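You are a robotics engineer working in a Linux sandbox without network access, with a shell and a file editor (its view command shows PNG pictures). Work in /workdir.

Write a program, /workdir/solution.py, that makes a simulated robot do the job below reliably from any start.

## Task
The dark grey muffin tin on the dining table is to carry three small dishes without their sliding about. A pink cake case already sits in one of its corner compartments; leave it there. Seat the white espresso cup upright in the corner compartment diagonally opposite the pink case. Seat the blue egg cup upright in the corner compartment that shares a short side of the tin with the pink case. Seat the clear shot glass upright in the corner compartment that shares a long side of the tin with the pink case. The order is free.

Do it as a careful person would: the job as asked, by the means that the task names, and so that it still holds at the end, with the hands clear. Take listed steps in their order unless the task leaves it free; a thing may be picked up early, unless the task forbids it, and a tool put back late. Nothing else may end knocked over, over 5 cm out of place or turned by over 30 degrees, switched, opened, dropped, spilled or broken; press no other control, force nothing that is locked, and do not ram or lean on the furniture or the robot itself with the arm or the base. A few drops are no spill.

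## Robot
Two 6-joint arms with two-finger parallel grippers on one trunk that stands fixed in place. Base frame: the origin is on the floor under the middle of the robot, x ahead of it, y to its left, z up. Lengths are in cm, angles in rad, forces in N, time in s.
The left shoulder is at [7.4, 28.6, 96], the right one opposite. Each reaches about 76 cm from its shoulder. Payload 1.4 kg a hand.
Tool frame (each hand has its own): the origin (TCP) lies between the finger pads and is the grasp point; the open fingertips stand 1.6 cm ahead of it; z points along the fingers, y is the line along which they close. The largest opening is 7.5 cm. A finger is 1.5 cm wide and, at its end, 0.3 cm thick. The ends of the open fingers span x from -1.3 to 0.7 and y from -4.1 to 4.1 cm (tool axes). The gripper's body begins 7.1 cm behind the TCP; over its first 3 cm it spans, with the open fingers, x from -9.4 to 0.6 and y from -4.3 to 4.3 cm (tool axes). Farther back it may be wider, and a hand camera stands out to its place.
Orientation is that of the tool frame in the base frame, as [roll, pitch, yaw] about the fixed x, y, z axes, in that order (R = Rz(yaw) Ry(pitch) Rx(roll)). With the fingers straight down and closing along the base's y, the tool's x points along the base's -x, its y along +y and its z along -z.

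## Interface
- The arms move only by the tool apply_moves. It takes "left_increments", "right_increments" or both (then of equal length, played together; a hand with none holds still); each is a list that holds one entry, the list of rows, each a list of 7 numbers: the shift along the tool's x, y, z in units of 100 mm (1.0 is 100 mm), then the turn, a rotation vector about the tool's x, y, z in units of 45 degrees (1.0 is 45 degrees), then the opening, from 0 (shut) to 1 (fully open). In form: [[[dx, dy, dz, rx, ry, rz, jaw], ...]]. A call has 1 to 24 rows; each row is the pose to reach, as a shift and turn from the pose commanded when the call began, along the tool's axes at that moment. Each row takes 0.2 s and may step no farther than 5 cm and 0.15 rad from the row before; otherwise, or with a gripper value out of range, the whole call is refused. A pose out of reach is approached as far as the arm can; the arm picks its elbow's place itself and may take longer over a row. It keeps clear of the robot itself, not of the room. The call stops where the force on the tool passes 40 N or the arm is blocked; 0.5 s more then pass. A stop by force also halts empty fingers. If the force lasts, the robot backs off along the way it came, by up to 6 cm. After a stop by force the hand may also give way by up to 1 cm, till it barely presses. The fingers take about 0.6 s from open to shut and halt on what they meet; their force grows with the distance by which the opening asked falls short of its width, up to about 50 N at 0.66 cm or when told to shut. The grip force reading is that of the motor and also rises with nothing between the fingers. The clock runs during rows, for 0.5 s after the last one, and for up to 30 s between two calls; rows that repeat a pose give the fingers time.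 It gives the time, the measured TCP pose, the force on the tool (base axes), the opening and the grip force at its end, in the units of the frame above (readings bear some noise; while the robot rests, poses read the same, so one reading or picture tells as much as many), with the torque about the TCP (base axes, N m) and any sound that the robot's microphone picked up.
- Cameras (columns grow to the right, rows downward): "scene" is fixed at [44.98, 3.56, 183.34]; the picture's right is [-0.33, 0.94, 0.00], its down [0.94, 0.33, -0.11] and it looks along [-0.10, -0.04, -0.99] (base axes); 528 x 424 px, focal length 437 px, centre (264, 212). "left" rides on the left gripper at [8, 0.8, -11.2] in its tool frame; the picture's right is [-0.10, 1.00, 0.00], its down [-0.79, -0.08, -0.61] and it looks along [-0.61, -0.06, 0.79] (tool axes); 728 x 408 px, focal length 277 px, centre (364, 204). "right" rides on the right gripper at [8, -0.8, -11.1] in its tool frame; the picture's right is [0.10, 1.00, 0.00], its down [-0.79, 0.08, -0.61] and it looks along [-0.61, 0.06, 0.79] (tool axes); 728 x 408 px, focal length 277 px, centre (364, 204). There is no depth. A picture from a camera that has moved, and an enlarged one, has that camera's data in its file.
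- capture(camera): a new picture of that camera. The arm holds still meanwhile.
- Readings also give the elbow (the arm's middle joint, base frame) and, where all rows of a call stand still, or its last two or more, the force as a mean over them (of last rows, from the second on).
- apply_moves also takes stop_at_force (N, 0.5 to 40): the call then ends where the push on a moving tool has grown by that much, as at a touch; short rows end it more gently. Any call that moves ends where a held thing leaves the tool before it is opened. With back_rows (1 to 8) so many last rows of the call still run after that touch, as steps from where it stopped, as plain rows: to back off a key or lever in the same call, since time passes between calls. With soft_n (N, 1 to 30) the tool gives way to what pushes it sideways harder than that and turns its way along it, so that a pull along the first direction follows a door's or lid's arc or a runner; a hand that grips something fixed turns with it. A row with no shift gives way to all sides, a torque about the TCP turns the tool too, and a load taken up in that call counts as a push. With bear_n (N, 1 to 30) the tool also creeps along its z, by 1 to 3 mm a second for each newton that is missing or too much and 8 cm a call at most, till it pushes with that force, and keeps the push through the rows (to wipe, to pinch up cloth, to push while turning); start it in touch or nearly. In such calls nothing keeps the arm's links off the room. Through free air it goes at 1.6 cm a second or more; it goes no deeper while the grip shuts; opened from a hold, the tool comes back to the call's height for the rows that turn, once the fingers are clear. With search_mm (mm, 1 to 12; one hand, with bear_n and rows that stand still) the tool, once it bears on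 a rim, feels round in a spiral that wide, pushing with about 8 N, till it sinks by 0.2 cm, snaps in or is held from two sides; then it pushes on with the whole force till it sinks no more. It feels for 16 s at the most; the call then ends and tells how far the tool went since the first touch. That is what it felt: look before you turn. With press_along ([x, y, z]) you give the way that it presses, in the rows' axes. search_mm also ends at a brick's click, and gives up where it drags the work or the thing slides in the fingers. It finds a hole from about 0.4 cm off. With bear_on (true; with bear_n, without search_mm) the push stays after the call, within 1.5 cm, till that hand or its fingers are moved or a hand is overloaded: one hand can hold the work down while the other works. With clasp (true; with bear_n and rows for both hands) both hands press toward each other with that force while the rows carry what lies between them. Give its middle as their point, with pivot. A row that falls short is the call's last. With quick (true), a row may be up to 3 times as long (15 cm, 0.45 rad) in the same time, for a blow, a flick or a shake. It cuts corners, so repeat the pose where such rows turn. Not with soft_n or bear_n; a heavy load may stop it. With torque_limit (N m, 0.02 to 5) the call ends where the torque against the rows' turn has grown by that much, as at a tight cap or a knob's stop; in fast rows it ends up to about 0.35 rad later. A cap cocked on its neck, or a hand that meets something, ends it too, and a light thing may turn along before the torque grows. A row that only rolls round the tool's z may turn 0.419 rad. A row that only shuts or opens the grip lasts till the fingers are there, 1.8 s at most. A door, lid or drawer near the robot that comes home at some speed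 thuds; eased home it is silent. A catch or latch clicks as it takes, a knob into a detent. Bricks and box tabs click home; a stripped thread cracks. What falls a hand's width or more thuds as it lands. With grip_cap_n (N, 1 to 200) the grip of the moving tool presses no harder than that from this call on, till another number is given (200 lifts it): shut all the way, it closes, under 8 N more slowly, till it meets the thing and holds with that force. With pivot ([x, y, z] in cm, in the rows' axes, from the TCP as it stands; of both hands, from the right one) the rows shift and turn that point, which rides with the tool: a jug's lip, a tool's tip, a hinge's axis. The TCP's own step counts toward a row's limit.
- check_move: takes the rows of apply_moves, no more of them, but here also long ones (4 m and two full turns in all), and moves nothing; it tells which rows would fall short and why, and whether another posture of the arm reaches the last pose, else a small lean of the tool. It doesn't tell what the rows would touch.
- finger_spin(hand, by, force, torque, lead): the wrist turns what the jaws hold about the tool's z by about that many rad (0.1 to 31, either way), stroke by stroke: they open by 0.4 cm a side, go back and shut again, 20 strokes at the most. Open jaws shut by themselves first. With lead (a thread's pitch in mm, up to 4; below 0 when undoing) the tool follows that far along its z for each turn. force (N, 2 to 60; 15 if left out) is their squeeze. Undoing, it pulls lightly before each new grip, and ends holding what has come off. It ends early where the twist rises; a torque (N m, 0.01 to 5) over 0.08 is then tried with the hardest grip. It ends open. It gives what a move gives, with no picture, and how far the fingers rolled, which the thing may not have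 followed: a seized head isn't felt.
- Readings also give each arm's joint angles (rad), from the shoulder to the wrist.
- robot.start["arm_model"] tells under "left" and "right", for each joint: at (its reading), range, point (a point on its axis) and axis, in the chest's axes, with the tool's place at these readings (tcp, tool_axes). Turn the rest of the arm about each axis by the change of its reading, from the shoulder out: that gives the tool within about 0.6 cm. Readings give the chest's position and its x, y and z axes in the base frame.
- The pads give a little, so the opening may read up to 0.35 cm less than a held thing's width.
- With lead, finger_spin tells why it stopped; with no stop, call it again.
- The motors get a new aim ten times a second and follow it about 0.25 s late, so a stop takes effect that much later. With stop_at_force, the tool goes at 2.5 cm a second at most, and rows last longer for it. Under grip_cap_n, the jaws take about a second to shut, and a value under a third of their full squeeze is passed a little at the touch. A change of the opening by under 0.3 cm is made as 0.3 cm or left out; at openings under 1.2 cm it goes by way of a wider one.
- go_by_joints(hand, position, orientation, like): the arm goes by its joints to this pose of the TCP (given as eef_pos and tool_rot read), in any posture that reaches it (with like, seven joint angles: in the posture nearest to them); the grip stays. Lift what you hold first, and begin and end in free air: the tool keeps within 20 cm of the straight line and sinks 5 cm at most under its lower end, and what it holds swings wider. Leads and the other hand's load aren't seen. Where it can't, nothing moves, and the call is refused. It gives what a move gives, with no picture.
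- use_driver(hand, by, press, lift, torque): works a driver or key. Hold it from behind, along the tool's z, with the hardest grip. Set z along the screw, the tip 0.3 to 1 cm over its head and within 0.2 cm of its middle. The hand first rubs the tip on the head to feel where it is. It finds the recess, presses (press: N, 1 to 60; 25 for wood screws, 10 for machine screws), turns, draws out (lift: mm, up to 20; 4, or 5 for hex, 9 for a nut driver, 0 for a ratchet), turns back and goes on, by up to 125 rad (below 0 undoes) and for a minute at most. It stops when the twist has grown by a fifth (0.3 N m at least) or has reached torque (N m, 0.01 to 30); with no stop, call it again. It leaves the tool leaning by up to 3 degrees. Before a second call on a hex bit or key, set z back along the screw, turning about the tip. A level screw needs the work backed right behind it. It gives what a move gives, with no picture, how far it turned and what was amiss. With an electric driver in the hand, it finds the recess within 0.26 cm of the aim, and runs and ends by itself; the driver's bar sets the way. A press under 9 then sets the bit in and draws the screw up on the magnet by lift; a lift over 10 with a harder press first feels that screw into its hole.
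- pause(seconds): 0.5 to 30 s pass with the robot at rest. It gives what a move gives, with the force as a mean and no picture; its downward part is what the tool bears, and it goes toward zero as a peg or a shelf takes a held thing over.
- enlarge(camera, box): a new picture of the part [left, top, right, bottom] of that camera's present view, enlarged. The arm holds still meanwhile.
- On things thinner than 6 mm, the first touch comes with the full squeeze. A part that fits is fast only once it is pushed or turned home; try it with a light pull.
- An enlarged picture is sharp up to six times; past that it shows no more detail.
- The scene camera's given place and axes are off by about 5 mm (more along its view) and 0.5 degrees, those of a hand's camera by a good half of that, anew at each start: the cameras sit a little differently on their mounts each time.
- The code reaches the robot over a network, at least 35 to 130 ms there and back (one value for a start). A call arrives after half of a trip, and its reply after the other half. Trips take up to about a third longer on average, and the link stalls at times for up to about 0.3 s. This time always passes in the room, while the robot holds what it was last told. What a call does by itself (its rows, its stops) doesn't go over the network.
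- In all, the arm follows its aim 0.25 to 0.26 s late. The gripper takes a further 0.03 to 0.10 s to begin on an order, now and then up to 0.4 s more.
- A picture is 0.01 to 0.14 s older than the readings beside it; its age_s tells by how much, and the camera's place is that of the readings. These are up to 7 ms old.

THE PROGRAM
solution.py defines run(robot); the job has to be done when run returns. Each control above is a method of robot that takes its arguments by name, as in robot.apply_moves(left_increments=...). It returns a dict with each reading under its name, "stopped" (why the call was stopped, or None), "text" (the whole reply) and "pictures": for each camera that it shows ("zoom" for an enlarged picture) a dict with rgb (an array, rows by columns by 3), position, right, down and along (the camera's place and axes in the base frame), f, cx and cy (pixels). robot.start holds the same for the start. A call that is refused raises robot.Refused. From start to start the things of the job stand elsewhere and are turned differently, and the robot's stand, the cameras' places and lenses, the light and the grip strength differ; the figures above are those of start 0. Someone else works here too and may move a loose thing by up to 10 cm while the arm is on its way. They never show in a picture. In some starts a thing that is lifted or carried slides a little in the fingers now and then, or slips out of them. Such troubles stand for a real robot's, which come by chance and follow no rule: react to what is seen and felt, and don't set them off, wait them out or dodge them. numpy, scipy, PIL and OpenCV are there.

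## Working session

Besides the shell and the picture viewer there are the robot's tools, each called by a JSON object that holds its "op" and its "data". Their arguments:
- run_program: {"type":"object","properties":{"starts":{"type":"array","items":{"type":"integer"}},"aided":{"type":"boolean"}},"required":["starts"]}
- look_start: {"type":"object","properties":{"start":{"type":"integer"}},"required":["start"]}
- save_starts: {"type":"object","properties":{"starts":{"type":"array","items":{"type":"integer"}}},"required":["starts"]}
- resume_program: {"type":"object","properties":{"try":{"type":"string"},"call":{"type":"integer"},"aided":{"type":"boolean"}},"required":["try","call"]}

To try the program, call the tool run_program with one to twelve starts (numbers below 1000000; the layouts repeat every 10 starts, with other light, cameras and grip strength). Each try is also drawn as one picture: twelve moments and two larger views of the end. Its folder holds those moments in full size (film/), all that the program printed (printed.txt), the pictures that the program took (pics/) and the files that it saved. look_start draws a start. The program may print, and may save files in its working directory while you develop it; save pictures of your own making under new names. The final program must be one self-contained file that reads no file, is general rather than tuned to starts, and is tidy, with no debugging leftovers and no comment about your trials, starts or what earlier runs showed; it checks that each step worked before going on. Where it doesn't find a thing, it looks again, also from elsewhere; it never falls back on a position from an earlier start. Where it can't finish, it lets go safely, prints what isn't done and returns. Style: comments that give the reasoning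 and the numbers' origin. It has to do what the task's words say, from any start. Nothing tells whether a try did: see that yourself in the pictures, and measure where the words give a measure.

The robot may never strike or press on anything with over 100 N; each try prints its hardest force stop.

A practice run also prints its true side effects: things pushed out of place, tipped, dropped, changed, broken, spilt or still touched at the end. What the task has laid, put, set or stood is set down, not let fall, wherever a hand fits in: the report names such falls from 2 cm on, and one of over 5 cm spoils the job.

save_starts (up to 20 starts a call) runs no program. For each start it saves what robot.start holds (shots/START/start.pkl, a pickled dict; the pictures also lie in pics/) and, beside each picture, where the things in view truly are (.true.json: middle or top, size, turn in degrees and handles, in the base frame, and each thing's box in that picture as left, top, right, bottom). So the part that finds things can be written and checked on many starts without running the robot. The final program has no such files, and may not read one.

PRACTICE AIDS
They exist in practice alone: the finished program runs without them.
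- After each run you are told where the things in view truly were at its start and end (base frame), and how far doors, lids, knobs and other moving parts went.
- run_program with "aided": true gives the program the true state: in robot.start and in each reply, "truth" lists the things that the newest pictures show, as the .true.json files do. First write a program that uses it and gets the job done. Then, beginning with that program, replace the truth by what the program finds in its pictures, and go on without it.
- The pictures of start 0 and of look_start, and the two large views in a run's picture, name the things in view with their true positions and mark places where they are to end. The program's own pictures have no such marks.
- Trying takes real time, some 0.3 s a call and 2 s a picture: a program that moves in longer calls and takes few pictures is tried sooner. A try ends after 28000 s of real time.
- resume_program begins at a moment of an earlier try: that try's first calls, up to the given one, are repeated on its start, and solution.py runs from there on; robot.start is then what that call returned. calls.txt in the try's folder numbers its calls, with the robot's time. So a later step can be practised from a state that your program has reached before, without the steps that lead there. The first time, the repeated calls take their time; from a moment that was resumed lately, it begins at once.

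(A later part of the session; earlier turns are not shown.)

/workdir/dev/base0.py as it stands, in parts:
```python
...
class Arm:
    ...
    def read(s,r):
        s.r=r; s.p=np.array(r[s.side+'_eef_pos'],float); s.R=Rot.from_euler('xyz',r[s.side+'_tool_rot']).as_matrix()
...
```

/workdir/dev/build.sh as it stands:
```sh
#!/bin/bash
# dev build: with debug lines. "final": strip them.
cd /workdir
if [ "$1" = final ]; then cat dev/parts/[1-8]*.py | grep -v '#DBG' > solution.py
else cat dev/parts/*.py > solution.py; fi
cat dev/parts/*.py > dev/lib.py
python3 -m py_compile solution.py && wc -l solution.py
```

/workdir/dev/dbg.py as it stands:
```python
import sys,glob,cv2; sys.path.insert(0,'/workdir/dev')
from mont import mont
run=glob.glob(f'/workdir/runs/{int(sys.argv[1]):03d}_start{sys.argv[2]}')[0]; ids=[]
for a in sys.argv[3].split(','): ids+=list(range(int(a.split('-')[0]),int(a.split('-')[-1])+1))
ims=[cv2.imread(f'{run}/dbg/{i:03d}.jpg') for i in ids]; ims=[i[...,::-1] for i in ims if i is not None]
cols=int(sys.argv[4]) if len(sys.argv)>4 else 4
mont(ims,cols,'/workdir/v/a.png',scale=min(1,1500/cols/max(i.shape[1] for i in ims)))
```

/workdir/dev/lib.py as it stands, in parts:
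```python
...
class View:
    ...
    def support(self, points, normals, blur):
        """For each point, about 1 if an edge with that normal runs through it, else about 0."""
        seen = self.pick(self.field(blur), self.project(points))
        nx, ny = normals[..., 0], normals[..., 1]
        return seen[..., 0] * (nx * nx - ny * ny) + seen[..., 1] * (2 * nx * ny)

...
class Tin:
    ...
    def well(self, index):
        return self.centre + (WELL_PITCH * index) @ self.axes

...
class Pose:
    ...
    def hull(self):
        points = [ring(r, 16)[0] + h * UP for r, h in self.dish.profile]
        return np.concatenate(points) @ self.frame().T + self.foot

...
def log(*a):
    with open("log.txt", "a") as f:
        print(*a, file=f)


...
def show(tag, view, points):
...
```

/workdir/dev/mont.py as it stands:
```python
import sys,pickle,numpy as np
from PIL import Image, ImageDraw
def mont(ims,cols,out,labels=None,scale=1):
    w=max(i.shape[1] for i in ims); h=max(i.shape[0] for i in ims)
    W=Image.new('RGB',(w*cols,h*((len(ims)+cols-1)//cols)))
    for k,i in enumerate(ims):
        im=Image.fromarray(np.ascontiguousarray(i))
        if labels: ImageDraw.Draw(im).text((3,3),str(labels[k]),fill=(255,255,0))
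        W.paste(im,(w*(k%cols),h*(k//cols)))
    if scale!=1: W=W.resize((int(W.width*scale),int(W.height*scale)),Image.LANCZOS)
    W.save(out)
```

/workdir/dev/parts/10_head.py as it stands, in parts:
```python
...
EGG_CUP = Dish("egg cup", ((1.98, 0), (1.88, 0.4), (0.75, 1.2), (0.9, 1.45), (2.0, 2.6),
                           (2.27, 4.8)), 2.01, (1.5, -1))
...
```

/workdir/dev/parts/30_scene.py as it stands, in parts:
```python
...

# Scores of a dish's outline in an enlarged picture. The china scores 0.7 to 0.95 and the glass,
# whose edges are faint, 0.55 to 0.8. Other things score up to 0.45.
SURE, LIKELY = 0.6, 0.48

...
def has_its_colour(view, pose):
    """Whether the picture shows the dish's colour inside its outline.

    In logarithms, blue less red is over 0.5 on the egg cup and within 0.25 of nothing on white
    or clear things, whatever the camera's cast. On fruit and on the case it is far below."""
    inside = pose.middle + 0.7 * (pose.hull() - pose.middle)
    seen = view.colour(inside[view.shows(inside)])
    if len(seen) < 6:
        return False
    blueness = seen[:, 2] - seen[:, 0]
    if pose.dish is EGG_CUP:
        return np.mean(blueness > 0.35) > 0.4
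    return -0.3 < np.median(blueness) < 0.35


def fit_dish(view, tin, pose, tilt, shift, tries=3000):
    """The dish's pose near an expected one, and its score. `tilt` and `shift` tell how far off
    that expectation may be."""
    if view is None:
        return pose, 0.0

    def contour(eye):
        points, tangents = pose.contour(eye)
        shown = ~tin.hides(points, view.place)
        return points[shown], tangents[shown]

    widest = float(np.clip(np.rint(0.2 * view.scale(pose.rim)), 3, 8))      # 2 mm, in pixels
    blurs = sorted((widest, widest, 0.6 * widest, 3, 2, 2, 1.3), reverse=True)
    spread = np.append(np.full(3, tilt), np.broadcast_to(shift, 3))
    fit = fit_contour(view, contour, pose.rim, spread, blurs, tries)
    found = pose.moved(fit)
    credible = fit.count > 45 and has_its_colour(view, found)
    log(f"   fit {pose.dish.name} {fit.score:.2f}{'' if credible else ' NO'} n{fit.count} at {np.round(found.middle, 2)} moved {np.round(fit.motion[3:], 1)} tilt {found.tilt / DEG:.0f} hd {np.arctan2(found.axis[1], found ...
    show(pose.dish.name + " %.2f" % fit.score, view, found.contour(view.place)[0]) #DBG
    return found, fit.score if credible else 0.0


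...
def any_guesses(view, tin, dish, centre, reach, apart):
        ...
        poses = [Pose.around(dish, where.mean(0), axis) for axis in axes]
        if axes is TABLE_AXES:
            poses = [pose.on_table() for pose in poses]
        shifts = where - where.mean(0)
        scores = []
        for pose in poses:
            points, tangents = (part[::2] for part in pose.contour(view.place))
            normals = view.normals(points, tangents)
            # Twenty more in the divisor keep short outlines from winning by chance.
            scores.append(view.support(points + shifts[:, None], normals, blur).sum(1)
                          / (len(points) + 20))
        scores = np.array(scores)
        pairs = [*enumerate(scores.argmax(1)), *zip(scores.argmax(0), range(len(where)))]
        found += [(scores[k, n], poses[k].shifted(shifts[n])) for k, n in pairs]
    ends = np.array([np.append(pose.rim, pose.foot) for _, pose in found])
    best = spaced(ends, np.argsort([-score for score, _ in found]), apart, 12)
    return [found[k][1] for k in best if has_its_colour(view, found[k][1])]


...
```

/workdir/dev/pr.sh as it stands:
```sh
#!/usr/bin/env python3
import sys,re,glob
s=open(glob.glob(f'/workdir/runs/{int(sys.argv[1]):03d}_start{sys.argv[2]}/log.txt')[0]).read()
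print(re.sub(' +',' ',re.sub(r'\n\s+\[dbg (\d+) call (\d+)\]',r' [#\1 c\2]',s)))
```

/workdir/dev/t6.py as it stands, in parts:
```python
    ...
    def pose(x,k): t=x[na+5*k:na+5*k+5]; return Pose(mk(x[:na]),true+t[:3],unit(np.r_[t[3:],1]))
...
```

```bash
cd /workdir; dev/pr.sh 11 1 | grep -n "no way" -B14 | cut -c1-170 | head -50; python3 dev/dbg.py 11 1 0,21,22,23,26,67,75,77,85,87,89,28 4; ls runs/009_start10/pics | head -40; ls runs
```

```text
658- fit egg cup 0.21 n82 at [42.48 18.83 78.28] moved [-0.3 -0.9 0. ] tilt 87 hd -27 [#469 c349]
659- fit egg cup 0.24 n82 at [42.14 18.72 78.31] moved [-0.3 0.3 -0. ] tilt 89 hd -122 [#470 c349]
660- fit egg cup 0.30 n158 at [42.63 19.55 78.6 ] moved [-0. 0.1 0.2] tilt 91 hd 160 [#471 c349]
661- fit egg cup 0.23 NO n82 at [42.69 18.41 78.63] moved [0.1 0.5 0.2] tilt 92 hd -145 [#472 c349] [#473 c356]
662-ADVANCE shot glass
663- move right [ 31.9 -18.3 91.7] miss [-0.01 -0. 0.01] gap 7.49
664- align right 0.83 n185 rot [-0. 0. 0.] shift [-0.01 0.03 0. ] [#474 c358]
665- fit shot glass 0.76 n139 at [ 33.57 -18. 79.4 ] moved [-0.1 -0.5 -1.4] tilt 0 hd -114 [#475 c359]
666- fit shot glass 0.76 n139 at [ 33.57 -17.99 79.4 ] moved [-0.1 0.1 0. ] tilt 0 hd -114 [#476 c359]
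667- fit shot glass 0.61 n110 at [ 35.97 -17.2 78.41] moved [ 0.5 0.3 -0.9] tilt 41 hd -166 [#477 c359]
668- fit shot glass 0.53 n121 at [ 35.08 -16.64 79.03] moved [ 0.2 0.1 -0.3] tilt 37 hd -133 [#478 c359]
669- fit shot glass 0.86 n64 at [ 34.69 -17.56 80.24] moved [-0.3 -0.5 0.8] tilt 148 hd 38 [#479 c359]
670- fit shot glass 0.48 n125 at [ 34.99 -17.26 78.13] moved [ 0.5 0.2 -1.3] tilt 20 hd -153 [#480 c359]
671- fit shot glass 0.50 n77 at [ 33.87 -18.19 79.55] moved [-0.4 -0. -0. ] tilt 118 hd 38 [#481 c359]
672:TROUBLE no way to move the shot glass is within reach
--
713- fit egg cup 0.27 n82 at [41.91 18.37 78.39] moved [-0.3 0.1 0.1] tilt 88 hd -35 [#520 c370]
714- fit egg cup 0.25 n154 at [42.42 18.48 78.04] moved [-0. 0.1 -0.3] tilt 88 hd -141 [#521 c370]
715- fit egg cup 0.25 n82 at [41.96 18.36 78.36] moved [-0.9 -1. 0.1] tilt 87 hd -37 [#522 c370]
716- fit egg cup 0.28 n82 at [41.91 18.37 78.38] moved [-0.3 0.1 0.1] tilt 88 hd -35 [#523 c370] [#524 c377]
717-ADVANCE shot glass
718- move right [ 31.5 -19.7 90.2] miss [0.02 0.04 0.2 ] gap 7.49
719- align right 0.80 n164 rot [ 0.1 -0. -0. ] shift [ 0.04 -0.06 -0.06] [#525 c379]
720- fit shot glass 0.53 n54 at [ 34.12 -17.99 79.29] moved [0.5 0.8 0. ] tilt 158 hd -98 [#526 c380]
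721- fit shot glass 0.79 n140 at [ 33.57 -17.98 79.38] moved [-0.2 -0.1 0. ] tilt 0 hd -119 [#527 c380]
722- fit shot glass 0.89 n65 at [ 35.29 -17.12 79.47] moved [ 0.3 -0. 0.2] tilt 143 hd 43 [#528 c380]
723- fit shot glass 0.56 n130 at [ 35.66 -17.5 79.04] moved [ 0.3 0.1 -0.5] tilt 40 hd -172 [#529 c380]
724- fit shot glass 0.58 n76 at [ 34.57 -17.31 78.21] moved [ 0.5 0.6 -1. ] tilt 111 hd 34 [#530 c380]
725- fit shot glass 0.46 n91 at [ 35.49 -16.9 78.06] moved [ 0.8 0.4 -1.2] tilt 25 hd -152 [#531 c380]
726- fit shot glass 0.48 n76 at [ 34.24 -17.88 79.24] moved [ 0.5 0.2 -0.2] tilt 165 hd -78 [#532 c380]
727:TROUBLE no way to move the shot glass is within reach
000_left.json
000_left.png
000_right.json
000_right.png
000_scene.json
000_scene.png
002_scene.json
002_scene.png
003_zoom.json
003_zoom.png
004_zoom.json
004_zoom.png
005_zoom.json
005_zoom.png
008_right.json
008_right.png
010_right.json
010_right.png
011_zoom.json
011_zoom.png
014_right.json
014_right.png
015_zoom.json
015_zoom.png
020_right.json
020_right.png
021_zoom.json
021_zoom.png
024_right.json
024_right.png
026_zoom.json
026_zoom.png
028_right.json
028_right.png
029_zoom.json
029_zoom.png
032_right.json
032_right.png
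033_zoom.json
033_zoom.png
002_start5
003_start0
004_start0
005_start1
005_start2
007_start0
008_start0
008_start3
008_start4
009_start1
009_start10
009_start11
009_start12
009_start13
009_start14
009_start15
009_start16
009_start17
009_start18
009_start19
009_start2
010_start14
011_start1
```

View /workdir/v/a.png

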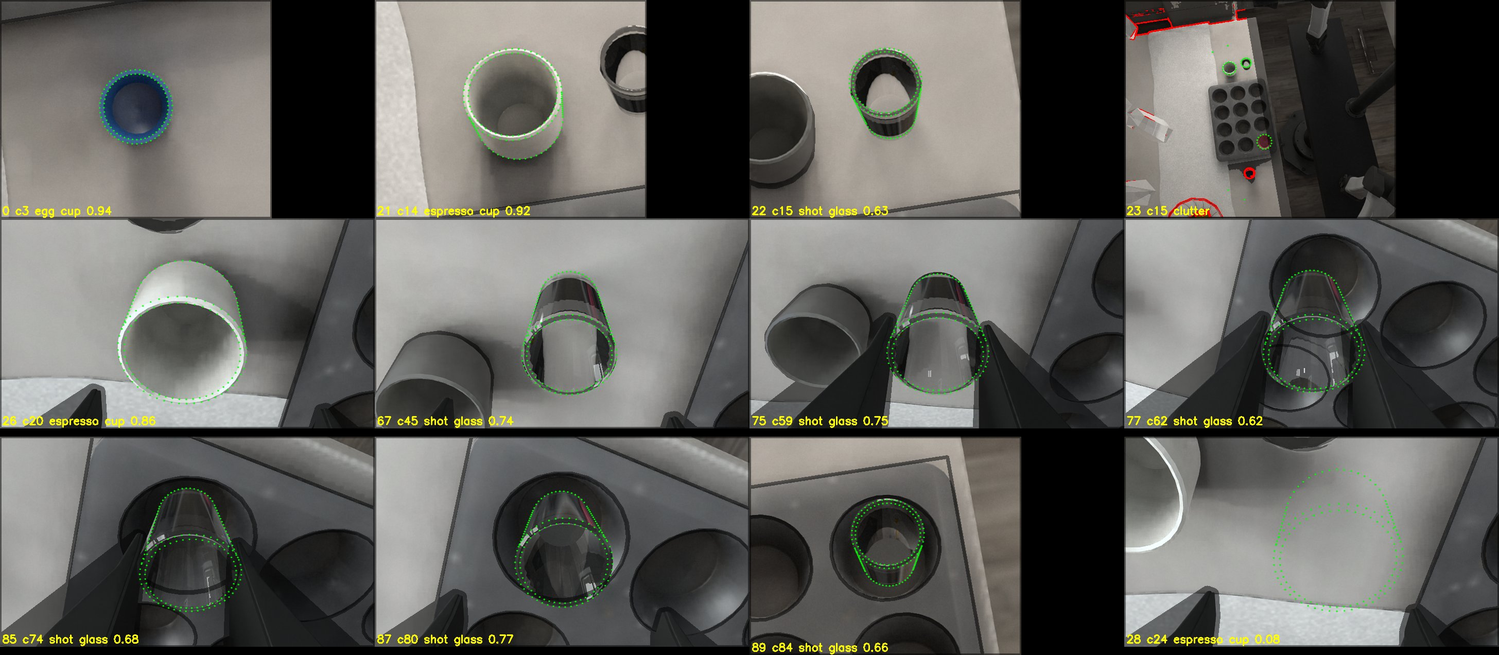

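```bash
cd /workdir; python3 - <<'E'
p='dev/parts/30_scene.py'; s=open(p).read()
s=s.replace('''# Scores of a dish's outline in an enlarged picture. The china scores 0.7 to 0.95 and the glass,
# whose edges are faint, 0.55 to 0.8. Other things score up to 0.45.
SURE, LIKELY = 0.6, 0.48''','''# The evidence for a dish's pose is the number of its outline's points that lie on an edge, less
# the share that may do so by chance; so a long outline beats a short one that fits as well.
CHANCE = 0.35
SURE, LIKELY = 35, 15''')
s=s.replace('''    inside = pose.middle + 0.7 * (pose.hull() - pose.middle)''','''    inside = pose.middle + 0.9 * (pose.hull() - pose.middle)''')
s=s.replace('''    if pose.dish is EGG_CUP:
        return np.mean(blueness > 0.35) > 0.4''','''    has_its_colour.q = np.round(np.percentile(blueness, (10, 50, 80)), 2) #DBG
    if pose.dish is EGG_CUP:
        return np.percentile(blueness, 80) > 0.35''')
s=s.replace('''    credible = fit.count > 45 and has_its_colour(view, found)
    log(f"   fit {pose.dish.name} {fit.score:.2f}{'' if credible else ' NO'} n{fit.count} at''','''    evidence = (fit.score - CHANCE) * fit.count if has_its_colour(view, found) else 0.0
    log(f"   fit {pose.dish.name} E{evidence:.0f} {fit.score:.2f} n{fit.count} col {getattr(has_its_colour, 'q', 0)} at''')
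s=s.replace('''    show(pose.dish.name + " %.2f" % fit.score, view, found.contour(view.place)[0]) #DBG
    return found, fit.score if credible else 0.0''','''    if evidence > 5 or tries > 1500: show(pose.dish.name + " E%.0f" % evidence, view, found.contour(view.place)[0]) #DBG
    return found, evidence''')
s=s.replace('''            # Twenty more in the divisor keep short outlines from winning by chance.
            scores.append(view.support(points + shifts[:, None], normals, blur).sum(1)
                          / (len(points) + 20))''','''            scores.append((view.support(points + shifts[:, None], normals, blur) - 0.2).sum(1))''')
open(p,'w').write(s)
E
dev/build.sh; cat > dev/ev.py <<'E'
#!/usr/bin/env python3
# events of a batch: grips, slips, moves by others, troubles, weakest accepted fits
import sys,re,glob,os
for d in sorted(glob.glob(f'/workdir/runs/{int(sys.argv[1]):03d}_start*')):
    L=open(d+'/log.txt').read().split('\n'); print('==',os.path.basename(d))
    last={}; o=[]
    for l in L:
        m=re.match(r'\s+TRUTH (.*) \[(.*)\] tilt (\d+) c(\d+)',l)
        if m:
            n,p,t,c=m.group(1),[float(x) for x in m.group(2).split(',')],int(m.group(3)),m.group(4)
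            if n in last:
                q,u=last[n]; dist=((p[0]-q[0])**2+(p[1]-q[1])**2)**.5
                if abs(t-u)>4 or (dist>1 and abs(p[2]-q[2])<0.15 and p[2]<79): o.append(f'[{n} {q}/{u}->{p}/{t} c{c}]')
            last[n]=(p,t)
        elif re.search('STOPPED|TROUBLE|TEXT',l): o.append('<'+l.strip().replace('; the commanded pose is now the measured one','')+'>')
        elif l.startswith('ADVANCE'): o.append('A:'+l.split()[1])
        elif l.startswith('   gap'): o.append(l.strip())
    print(' '.join(o), '| END', {k.split()[0]:v[1] for k,v in last.items() if v[1]})
E
```

```text
1617 solution.py
```

{"op": "run_program", "data": {"starts": [1,0,2,17], "aided": true}}

```text
start 1: the program ran to its end; ended at 155 s after 135 calls; force stops 0; side effects: none; picture: runs/012_start1/film.png
truly, at the start (base frame, cm): espresso cup middle [46.0, -29.0, 78.8], turned -90.0 degrees; muffin tin top [52.3, -17.0, 76.5], turned -90.0 degrees; egg cup middle [44.1, 19.1, 78.4], turned 95.0 degrees; muffin tin top [52.3, 7.0, 76.5], turned -90.0 degrees; shot glass middle [38.1, -30.1, 78.8], turned -90.0 degrees; muffin tin top [35.7, -17.0, 76.4], turned -90.0 degrees; cake case middle [35.7, 7.0, 78.1], turned -90.0 degrees; muffin tin middle [44.0, -5.0, 77.7], turned -90.0 degrees
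truly, at the end (base frame, cm): espresso cup middle [52.3, -17.0, 79.9], turned -73.0 degrees; muffin tin top [52.4, -17.0, 76.5], turned -90.0 degrees; egg cup middle [52.3, 7.0, 78.9], turned 78.0 degrees; muffin tin top [52.3, 7.0, 76.5], turned -90.0 degrees; shot glass middle [35.8, -16.9, 79.2], turned -74.0 degrees; muffin tin top [35.7, -17.0, 76.4], turned -90.0 degrees

start 0: the program ran to its end; ended at 424 s after 375 calls; force stops 0; side effects: none; picture: runs/012_start0/film.png
truly, at the start (base frame, cm): espresso cup middle [48.4, -28.3, 78.8], turned -71.0 degrees; muffin tin top [57.3, -17.0, 76.5], turned -90.0 degrees; egg cup middle [51.1, 31.4, 78.4], turned -68.0 degrees; muffin tin top [57.3, 7.0, 76.5], turned -90.0 degrees; shot glass middle [36.9, -27.0, 78.8], turned 161.0 degrees; muffin tin top [40.7, -17.0, 76.4], turned -90.0 degrees; cake case middle [40.7, 7.0, 78.1], turned -90.0 degrees; muffin tin middle [49.0, -5.0, 77.7], turned -90.0 degrees
truly, at the end (base frame, cm): espresso cup middle [57.2, -16.8, 79.9], turned -39.0 degrees; muffin tin top [57.2, -16.8, 76.5], turned -90.0 degrees; egg cup middle [57.2, 7.3, 78.9], turned -83.0 degrees; muffin tin top [57.1, 7.2, 76.5], turned -90.0 degrees; shot glass middle [36.7, -27.8, 78.8], turned 151.0 degrees; muffin tin top [40.6, -16.9, 76.4], turned -90.0 degrees
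Starting afresh, as the tin is not where it was.
Starting afresh, as the tin is not where it was.
Starting afresh, as the tin is not where it was.
Starting afresh, as the tin is not where it was.
Starting afresh, as the tin is not where it was.
Starting afresh, as the tin is not where it was.
Not done: the shot glass was not seen upright in its compartment.

start 2: the program ran to its end; ended at 233 s after 185 calls; force stops 0; side effects: none; picture: runs/012_start2/film.png
truly, at the start (base frame, cm): espresso cup middle [49.5, -27.2, 78.8], turned -7.0 degrees; muffin tin top [57.3, -17.0, 76.5], turned -90.0 degrees; egg cup middle [54.2, 25.1, 78.4], turned 67.0 degrees; muffin tin top [57.3, 7.0, 76.5], turned -90.0 degrees; shot glass middle [38.2, -30.4, 78.8], turned 142.0 degrees; muffin tin top [40.7, -17.0, 76.4], turned -90.0 degrees; cake case middle [40.7, 7.0, 78.1], turned -90.0 degrees; muffin tin middle [49.0, -5.0, 77.7], turned -90.0 degrees
truly, at the end (base frame, cm): espresso cup middle [57.3, -17.0, 79.9], turned -8.0 degrees; muffin tin top [57.3, -17.0, 76.5], turned -90.0 degrees; egg cup middle [57.5, 7.0, 78.9], turned 38.0 degrees; muffin tin top [57.3, 7.0, 76.5], turned -90.0 degrees; shot glass middle [40.4, -17.1, 79.2], turned -173.0 degrees; muffin tin top [40.6, -17.0, 76.4], turned -90.0 degrees
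Starting afresh, as stopped in row 7 (right hand): the held thing left the tool; the commanded pose is now the measured one.

start 17: the program ran to its end; ended at 195 s after 160 calls; force stops 0; side effects: none; picture: runs/012_start17/film.png
truly, at the start (base frame, cm): espresso cup middle [52.1, -28.9, 78.8], turned 97.0 degrees; muffin tin top [62.3, -17.0, 76.5], turned -90.0 degrees; egg cup middle [54.4, 29.4, 78.4], turned -28.0 degrees; muffin tin top [62.3, 7.0, 76.5], turned -90.0 degrees; shot glass middle [44.5, -34.0, 78.8], turned 80.0 degrees; muffin tin top [45.7, -17.0, 76.4], turned -90.0 degrees; cake case middle [45.7, 7.0, 78.1], turned -90.0 degrees; muffin tin middle [54.0, -5.0, 77.7], turned -90.0 degrees
truly, at the end (base frame, cm): espresso cup middle [62.2, -17.0, 79.8], turned 117.0 degrees; muffin tin top [62.3, -17.0, 76.5], turned -90.0 degrees; egg cup middle [62.4, 6.9, 78.9], turned -33.0 degrees; muffin tin top [62.3, 7.0, 76.5], turned -90.0 degrees; shot glass middle [45.6, -16.9, 79.2], turned 95.0 degrees; muffin tin top [45.6, -17.0, 76.4], turned -90.0 degrees
Starting afresh, as the egg cup is not where it was.
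```

```bash
cd /workdir; dev/ev.py 12; dev/pr.sh 12 0 | grep -m1 "TROUBLE" -B32 | cut -c1-170;  dev/pr.sh 12 2 | grep -m1 "TROUBLE" -B8 -A120 | cut -c1-170
```

```text
== 012_start0
A:espresso gap 5.86 [espresso cup [56.9, -17.0, 82.4]/2->[57.3, -16.8, 81.2]/7 c36] A:espresso gap 6.07 [espresso cup [57.1, -17.2, 82.4]/8->[57.1, -17.0, 81.5]/0 c72] A:shot gap 4.44 <TROUBLE the tin is not where it was> A:egg gap 4.42 A:shot gap 4.42 <TROUBLE the tin is not where it was> A:shot gap 4.44 <TROUBLE the tin is not where it was> A:shot gap 4.44 <TROUBLE the tin is not where it was> A:shot gap 4.39 <TROUBLE the tin is not where it was> A:shot gap 4.34 <TROUBLE the tin is not where it was> | END {'espresso': 1}
== 012_start1
A:espresso gap 6.08 A:shot gap 4.45 A:egg gap 4.41 | END {'espresso': 1}
== 012_start17
A:espresso gap 6.04 A:shot gap 4.37 A:egg [egg cup [54.4, 29.4, 78.4]/0->[54.1, 23.3, 78.4]/0 c104] <TROUBLE the egg cup is not where it was> A:egg gap 4.43 | END {'espresso': 5}
== 012_start2
A:espresso gap 6.0 <STOPPED stopped in row 7 (right hand): the held thing left the tool c24 7.5 4.48> <TROUBLE stopped in row 7 (right hand): the held thing left the tool> A:shot gap 4.38 A:egg gap 4.4 A:shot A:shot A:espresso gap 6.08 | END {'espresso': 1}
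 TRUTH shot glass [36.9, -27.1, 78.8] tilt 0 c110
 gap 4.44
 PLAN stage 0 cost 0.0 goal [ 40.6 -16.9 79.2] tilt 0 right grip [-0.2 0. -0.3] pitch 0 z [ 0. -0. -1.] y [-0.5 0.87 -0. ] gap 6.1
 TRUTH shot glass [37.0, -27.1, 83.6] tilt 0 c111
 move right [ 36.8 -27. 86. ] miss [0.07 0.04 0.04] gap 4.44
 align right 0.92 n178 rot [ 0. -0. 0.1] shift [-0.04 0.05 0.11] [#71 c112]
 fit shot glass E50 0.82 n106 col [-0.15 -0.02 -0.01] at [ 37.18 -27.03 83.64] moved [0.1 0. 0.1] tilt 0 hd -108 [#72 c113]
 held [-0.3 0.01 -0.43] [-0.01 -0. -1. ]
 PLAN stage 0 cost 0.0 goal [ 40.6 -16.9 79.2] tilt 0 right grip [-0.3 0. -0.4] pitch 1 z [ 0.01 0. -1. ] y [-0.5 0.87 -0. ] gap 6.1
 TRUTH shot glass [40.4, -17.1, 83.4] tilt 1 c114
 move right [ 40.4 -17.1 85.9] miss [-0.03 -0.04 -0.09] gap 4.44
 fit shot glass E29 0.63 n106 col [-0.06 0. 0.01] at [ 40.61 -16.88 83.41] moved [ 0.1 0.2 -0.1] tilt 3 hd 67 [#73 c116]
 fit shot glass E37 0.73 n96 col [-0.06 0.01 0.02] at [ 40.51 -17.03 83.59] moved [-0.1 -0. 0.1] tilt 0 hd -118 [#74 c116]
 held [-0.22 -0. -0.53] [-0.01 -0.01 -1. ]
 TRUTH shot glass [37.1, -27.0, 83.7] tilt 1 c118
 move right [ 36.8 -27. 85.8] miss [ 0.19 -0.01 0.27] gap 4.44
 align right 0.91 n181 rot [ 0.1 -0. -0.2] shift [ 0. -0.04 -0.01] [#75 c119]
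 fit shot glass E48 0.81 n105 col [-0.14 -0.02 -0.01] at [ 37.27 -26.93 83.79] moved [ 0.1 0. -0.1] tilt 0 hd -156 [#76 c120]
 held [-0.29 0.01 -0.43] [-0.01 -0.01 -1. ]
 TRUTH shot glass [36.7, -27.1, 79.6] tilt 0 c121
 move right [ 36.7 -27. 82.1] miss [-0.11 -0.02 -0.17] gap 4.44
 align right 0.94 n156 rot [0. 0.1 0. ] shift [ 0.01 -0.01 -0.06] [#77 c122]
 fit shot glass E48 0.81 n106 col [-0.14 -0.02 -0.01] at [ 36.85 -27.02 79.64] moved [-0. 0. -0.] tilt 1 hd -2 [#78 c123]
 held [-0.29 0.01 -0.43] [-0.01 -0. -1. ]
 TRUTH shot glass [37.0, -27.1, 78.8] tilt 0 c124
 move right [ 36.7 -27. 80.5] miss [ 0.18 -0.05 0.64] gap 4.44
 align right 0.94 n153 rot [-0. -0.1 0. ] shift [ 0.03 0.04 -0.04] [#79 c125]
 fit shot glass E43 0.76 n106 col [-0.15 -0.02 -0.01] at [ 37.13 -27.06 78.85] moved [-0. 0. 0.] tilt 0 hd 6 [#80 c126]
 held [-0.29 0.02 -0.44] [-0.01 -0. -1. ]
 down [ 0.13 -0.08 0.1 ]
 TRUTH shot glass [37.0, -27.2, 78.8] tilt 0 c127
 move right [ 36.9 -27.1 87.2] miss [ 0.03 -0. 0.1 ] gap 6.05
TROUBLE the tin is not where it was
 align right 0.88 n128 rot [-0. 0. 0.1] shift [-0.02 0.03 -0.05] [#11 c21]
 fit espresso cup E62 0.77 n149 col [-0. 0.02 0.03] at [ 49.17 -27.22 78.78] moved [ 0. 0. -0.] tilt 0 hd -13 [#12 c22]
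 grip error [-0.04 0.05 -0.15]
 TRUTH espresso cup [49.5, -27.1, 78.8] tilt 0 c23
 gap 6.0
 PLAN stage 0 cost 0.3 goal [ 57. -17.1 79.9] tilt 0 right grip [-0.4 0. -0.2] pitch 20 z [ 0.33 0.09 -0.94] y [-0.26 0.96 -0. ] gap 7.7
 TRUTH espresso cup [48.6, -26.9, 78.8] tilt 0 c24
 STOPPED stopped in row 7 (right hand): the held thing left the tool; the commanded pose is now the measured one c24 7.5 4.48
TROUBLE stopped in row 7 (right hand): the held thing left the tool; the commanded pose is now the measured one
 move right [ 47.1 -27.2 91.2] miss [0.24 0.07 0.18] gap 0.1
 move right [ 23.4 -50.7 98. ] miss [ 0.1 -0.24 0.29] gap 7.5
SURVEY tin [48.66 -5.05 79.35] [0. 1. 0.]
 fit egg cup E86 0.91 n154 col [0.34 0.61 0.83] at [53.83 24.99 78.85] moved [-0. -0. 0.5] tilt 0 hd -122 [#13 c30]
 fit espresso cup E35 0.60 n139 col [-0.01 0. 0.01] at [ 47.66 -26.09 83.04] moved [-1.8 1.1 -0.1] tilt 1 hd 137 [#14 c31]
 fit shot glass E49 0.68 n147 col [-0.02 0.02 0.03] at [ 37.85 -30.45 79.2 ] moved [ 0. -0. 0.4] tilt 1 hd 128 [#15 c32] [#16 c32]
ADVANCE shot glass
 move right [ 35.9 -30.4 89.6] miss [ 0.02 -0.18 -0.1 ] gap 7.5
 fingers 0.81 [ 0.03 0.35 -0.14]
 align right 0.84 n224 rot [-0.2 0.1 -0. ] shift [-0.1 -0.04 -0.3 ] [#17 c34]
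 fit shot glass E56 0.73 n149 col [0.04 0.05 0.06] at [ 37.89 -30.42 78.92] moved [ 0.1 -0. 0.2] tilt 0 hd -36 [#18 c35]
 PLAN stage 0 cost 0.1 goal [ 40.4 -17.1 79.2] tilt 0 right grip [-0.3 0. -0.4] pitch 5 z [ 0.08 -0.04 -1. ] y [0.5 0.87 0. ] gap 6.1
 move right [ 37.3 -30. 87.1] miss [-0.03 -0.03 0.07] gap 7.5
 align right 0.88 n142 rot [ 1.4 0.2 -0.3] shift [ 0.01 -0.15 -0.04] [#19 c38]
 fit shot glass E57 0.74 n147 col [0.01 0.04 0.05] at [ 37.9 -30.42 78.87] moved [0. 0. 0.1] tilt 0 hd -13 [#20 c39]
 grip error [-0.04 0.08 -5.91]
 move right [ 37.5 -30.2 84.2] miss [ 0.06 -0.13 -0.02] gap 6.04
 align right 0.91 n121 rot [0.2 0. 0.1] shift [-0.03 -0.05 -0.04] [#21 c41]
 fit shot glass E57 0.73 n148 col [0.02 0.04 0.05] at [ 37.91 -30.42 78.87] moved [0. 0. 0.] tilt 0 hd 17 [#22 c42]
 grip error [-0.1 -0.01 -3.02]
 move right [ 37.7 -30.3 81.2] miss [0.13 0.02 0.12] gap 6.04
 align right 0.95 n104 rot [0. 0. 0.1] shift [-0. -0.03 -0.01] [#23 c44]
 fit shot glass E53 0.71 n148 col [0.02 0.04 0.05] at [ 37.95 -30.41 78.89] moved [0. 0. 0.] tilt 0 hd 7 [#24 c45]
 grip error [-0.05 0.11 -0.07]
 gap 4.38
 PLAN stage 0 cost 0.0 goal [ 40.4 -17.1 79.2] tilt 0 right grip [-0.2 0. -0.3] pitch 5 z [ 0.09 0.03 -1. ] y [-0.26 0.97 0.01] gap 6.1
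 TRUTH shot glass [38.2, -30.4, 83.6] tilt 0 c47
 move right [ 37.7 -30.2 86. ] miss [ 0.04 0.02 -0.04] gap 4.38
 align right 0.91 n138 rot [-0.1 -0.1 0.1] shift [0.03 0.11 0.08] [#25 c48]
 fit shot glass E41 0.75 n102 col [0.01 0.04 0.05] at [ 38.06 -30.49 83.61] moved [ 0.2 -0.1 0.1] tilt 1 hd 166 [#26 c49]
 held [-0.42 0.02 -0.42] [-0.06 -0. -1. ]
 PLAN stage 0 cost 0.0 goal [ 40.4 -17.1 79.2] tilt 0 right grip [-0.4 0. -0.4] pitch 4 z [ 0.06 0.02 -1. ] y [-0.26 0.97 -0. ] gap 6.1
 TRUTH shot glass [40.5, -17.6, 83.7] tilt 2 c50
 move right [ 40. -17.2 85.9] miss [-0.04 -0.04 -0.01] gap 4.38
 align right 0.88 n112 rot [-0.3 -0.9 0.2] shift [-0.11 0.57 -0.1 ] [#27 c51]
 fit shot glass E32 0.70 n93 col [-0. 0.04 0.07] at [ 40.3 -17.61 83.76] moved [0.1 0.1 0. ] tilt 4 hd 29 [#28 c52]
 fit shot glass E32 0.67 n97 col [0. 0.04 0.07] at [ 40.54 -17.57 83.55] moved [ 0.2 0.2 -0.2] tilt 4 hd 54 [#29 c52]
 held [-0.51 0.09 -0.46] [-0.12 0.03 -0.99]
 PLAN stage 0 cost 0.1 goal [ 40.4 -17.1 79.2] tilt 0 right grip [-0.5 0.1 -0.5] pitch 7 z [ 0.11 0.06 -0.99] y [-0.26 0.97 0.03] gap 6.1
 TRUTH shot glass [40.5, -17.2, 82.0] tilt 2 c53
 move right [ 39.9 -17.2 84.6] miss [-0.02 -0.07 -0.17] gap 4.38
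 align right 0.89 n104 rot [ 0. -0.1 -0. ] shift [0.02 0.05 0.14] [#30 c54]
 fit shot glass E33 0.68 n102 col [0.01 0.06 0.08] at [ 40.43 -17.09 81.98] moved [ 0. 0.1 -0.1] tilt 3 hd 147 [#31 c55]
 fit shot glass E38 0.76 n93 col [-0.01 0.06 0.08] at [ 40.16 -17.22 82.18] moved [-0.2 -0.1 0.1] tilt 2 hd -135 [#32 c55]
 held [-0.29 0. -0.6 ] [-0.08 0.01 -1. ]
 TRUTH shot glass [40.6, -17.1, 82.7] tilt 2 c56
 move right [ 40. -17.2 85. ] miss [ 0.01 -0.07 0.02] gap 4.38
 align right 0.88 n110 rot [-0. -0.1 -0. ] shift [ 0.01 -0.01 0.04] [#33 c57]
 fit shot glass E42 0.80 n93 col [0.01 0.07 0.08] at [ 40.44 -17.07 82.7 ] moved [ 0.1 0.1 -0.2] tilt 3 hd -145 [#34 c58]
 held [-0.42 0.01 -0.43] [-0.06 0.01 -1. ]
 TRUTH shot glass [40.2, -17.2, 80.2] tilt 2 c59
 move right [ 39.7 -17.3 82.6] miss [-0.18 -0.08 -0.22] gap 4.38
 align right 0.87 n86 rot [-0. 0.2 0. ] shift [-0.03 -0.01 -0.13] [#35 c60]
 fit shot glass E41 0.76 n99 col [0.01 0.06 0.08] at [ 40.02 -17.18 80.19] moved [-0. 0. 0.] tilt 3 hd -149 [#36 c61]
 held [-0.42 0.02 -0.43] [-0.06 0.01 -1. ]
 TRUTH shot glass [40.4, -17.1, 79.2] tilt 2 c62
 move right [ 39.7 -17.3 81.3] miss [0.1 0.07 0.23] gap 4.38
 align right 0.88 n84 rot [-0. -0. 0.] shift [0.01 0.02 0.01] [#37 c63]
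 TRUTH cake case [40.7, 7.0, 78.2] tilt 0 c64
 fit shot glass E38 0.75 n96 col [0.01 0.07 0.08] at [ 40.3 -17.06 79.24] moved [ 0.1 -0. -0. ] tilt 3 hd -140 [#38 c64]
 held [-0.48 0. -0.4 ] [-0.07 0.01 -1. ]
 down [0.06 0.08 0.04]
 TRUTH shot glass [40.4, -17.1, 79.3] tilt 2 c65
 TRUTH shot glass [40.4, -17.0, 79.2] tilt 0 c66
 move right [ 39.2 -17.6 87.6] miss [ 0.06 -0.02 0.01] gap 6.08
 fingers 0.78 [ 0.08 0.36 -0.24]
 align right 0.85 n165 rot [-0. -0.2 -0.2] shift [ 0.05 -0.13 0.05] [#39 c69]
 fit shot glass E60 0.78 n138 col [-0.01 0.05 0.08] at [ 40.05 -17.09 79.39] moved [-0.1 0.1 0.1] tilt 0 hd -125 [#40 c70]
 move right [ 23.4 -50.7 98. ] miss [ 0.17 -0.05 0.29] gap 7.48
SURVEY tin [48.65 -5.05 79.35] [0. 1. 0.]
 fit egg cup E86 0.91 n154 col [0.35 0.54 0.8 ] at [53.85 25.01 78.76] moved [0. 0. 0.4] tilt 0 hd -122 [#41 c73]
 fit espresso cup E39 0.63 n139 col [-0. 0. 0.01] at [ 47.65 -26.07 83.07] moved [-0. 0. 0.] tilt 1 hd 149 [#42 c74]
 fit shot glass E46 0.69 n135 col [-0.04 0.02 0.05] at [ 40.09 -17.11 79.61] moved [-0. 0.1 0.2] tilt 2 hd 140 [#43 c75] [#44 c75]
ADVANCE egg cup
 move left [42.8 -0.2 92.9] miss [-0.22 -0.2 -0.02] gap 7.5
 fingers 0.73 [-0.11 0.18 0.01]
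 align left 0.85 n271 rot [ 1.2 0.4 -2.6] shift [ 0.62 0.2 -0.02] [#45 c78]
 move left [51.9 25.2 89.2] miss [-0.16 -0.16 -0.14] gap 7.5
 fingers 0.91 [-0.13 0.17 0.11]
 align left 0.87 n139 rot [0.2 0.1 0.2] shift [-0.19 0.03 -0.08] [#46 c80]
 fit egg cup E84 0.89 n155 col [0.1 0.55 0.81] at [53.87 25. 78.38] moved [ 0. 0. -0.] tilt 0 hd 24 [#47 c81]
 PLAN stage 0 cost 1.2 goal [57. 7. 78.8] tilt 0 left grip [-0.5 0. -0.3] pitch 30 z [ 0.5 -0. -0.87] y [0. 1. 0.] gap 6.0
 move left [50.6 25. 89.1] miss [-0.14 -0.19 -0.56] gap 7.5
 move left [50.6 25. 85.5] miss [-0.23 -0.09 -0.35] gap 7.5
 align left 0.87 n83 rot [ 0.1 0.1 -0.3] shift [ 0.15 -0.13 -0.34] [#48 c85]
 fit egg cup E80 0.80 n177 col [0.26 0.47 0.73] at [53.82 25.04 78.43] moved [-0.1 0. 0. ] tilt 0 hd -6 [#49 c86]
 grip error [ 0.51 -0.1 -5.9 ]
 move left [52. 25. 82.9] miss [-0.39 -0.17 -0.35] gap 6.0
 move left [52. 25. 82.9] miss [-0. -0.06 -0.02] gap 6.0
 fit egg cup E70 0.75 n175 col [0.27 0.47 0.79] at [53.87 25.15 78.45] moved [0.1 0.1 0. ] tilt 0 hd 13 [#50 c90]
 grip error [ 0.04 -0.17 -2.99]
 move left [53.6 25.2 80.3] miss [ 0.04 -0. 0.02] gap 6.0
 fit egg cup E82 0.81 n178 col [0.22 0.46 0.68] at [53.89 25.18 78.44] moved [ 0. 0. -0.] tilt 0 hd -2 [#51 c93]
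 grip error [-0.05 -0.04 0.01]
 gap 4.4
 PLAN stage 0 cost 0.8 goal [57. 7. 78.8] tilt 0 left grip [-0.5 0. -0.3] pitch 30 z [ 0.43 -0.25 -0.87] y [0.5 0.86 0. ] gap 6.0
 TRUTH egg cup [53.7, 25.2, 82.4] tilt 1 c95
 move left [53.8 25.2 85.1] miss [-0.41 0.01 -0.68] gap 4.4
 fit egg cup E61 0.82 n130 col [0.29 0.53 0.79] at [53.47 25.22 82.55] moved [-0.2 -0. -0. ] tilt 2 hd -0 [#52 c97]
 held [-0.35 -0.01 -0.38] [-0.51 0. -0.86]
 PLAN stage 0 cost 0.8 goal [57. 7. 78.8] tilt 0 left grip [-0.3 -0. -0.4] pitch 30 z [ 0.44 -0.25 -0.86] y [0.51 0.86 0. ] gap 6.0
 TRUTH egg cup [56.8, 7.0, 82.7] tilt 1 c98
 move left [56.9 7. 85.1] miss [-0.3 -0.12 -0.33] gap 4.4
 align left 0.88 n183 rot [-0.5 -0.1 -0.1] shift [ 0.1 -0.13 0.3 ] [#53 c99]
 fit egg cup E62 0.83 n128 col [0.21 0.72 0.91] at [56.53 6.97 82.62] moved [-0. 0. 0.] tilt 1 hd -42 [#54 c100]
 held [-0.32 -0.01 -0.42] [-0.51 0. -0.86]
 TRUTH egg cup [57.0, 6.9, 82.4] tilt 1 c101
 move left [56.9 7. 84.3] miss [-0.17 0.13 -0.07] gap 4.4
 align left 0.88 n181 rot [-0.1 -0. 0.3] shift [ 0.12 0.25 -0. ] [#55 c102]
 fit egg cup E65 0.85 n130 col [0.2 0.72 0.89] at [56.65 6.81 82.38] moved [-0. 0. 0.] tilt 1 hd -34 [#56 c103]
 held [-0.32 -0.01 -0.42] [-0.51 0. -0.86]
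 TRUTH egg cup [57.1, 7.1, 79.5] tilt 0 c104
 TRUTH cake case [40.6, 7.0, 78.2] tilt 0 c104
 move left [56.9 7. 81.7] miss [-0.22 0.09 -0.46] gap 4.4
 move left [56.9 7. 81.7] miss [-0.15 0.16 -0.42] gap 4.4
 TRUTH egg cup [57.3, 7.0, 79.9] tilt 0 c106
 move left [56.9 7. 81.7] miss [-0.02 0.06 0.02] gap 4.4
 align left 0.86 n159 rot [-0.1 -0. 0.1] shift [0.02 0. 0. ] [#57 c107]
 fit egg cup E53 0.84 n109 col [0.29 0.63 0.77] at [56.94 6.96 79.83] moved [ 0. -0. -0.] tilt 0 hd 15 [#58 c108]
 held [-0.33 -0.01 -0.41] [-0.5 0. -0.86]
```

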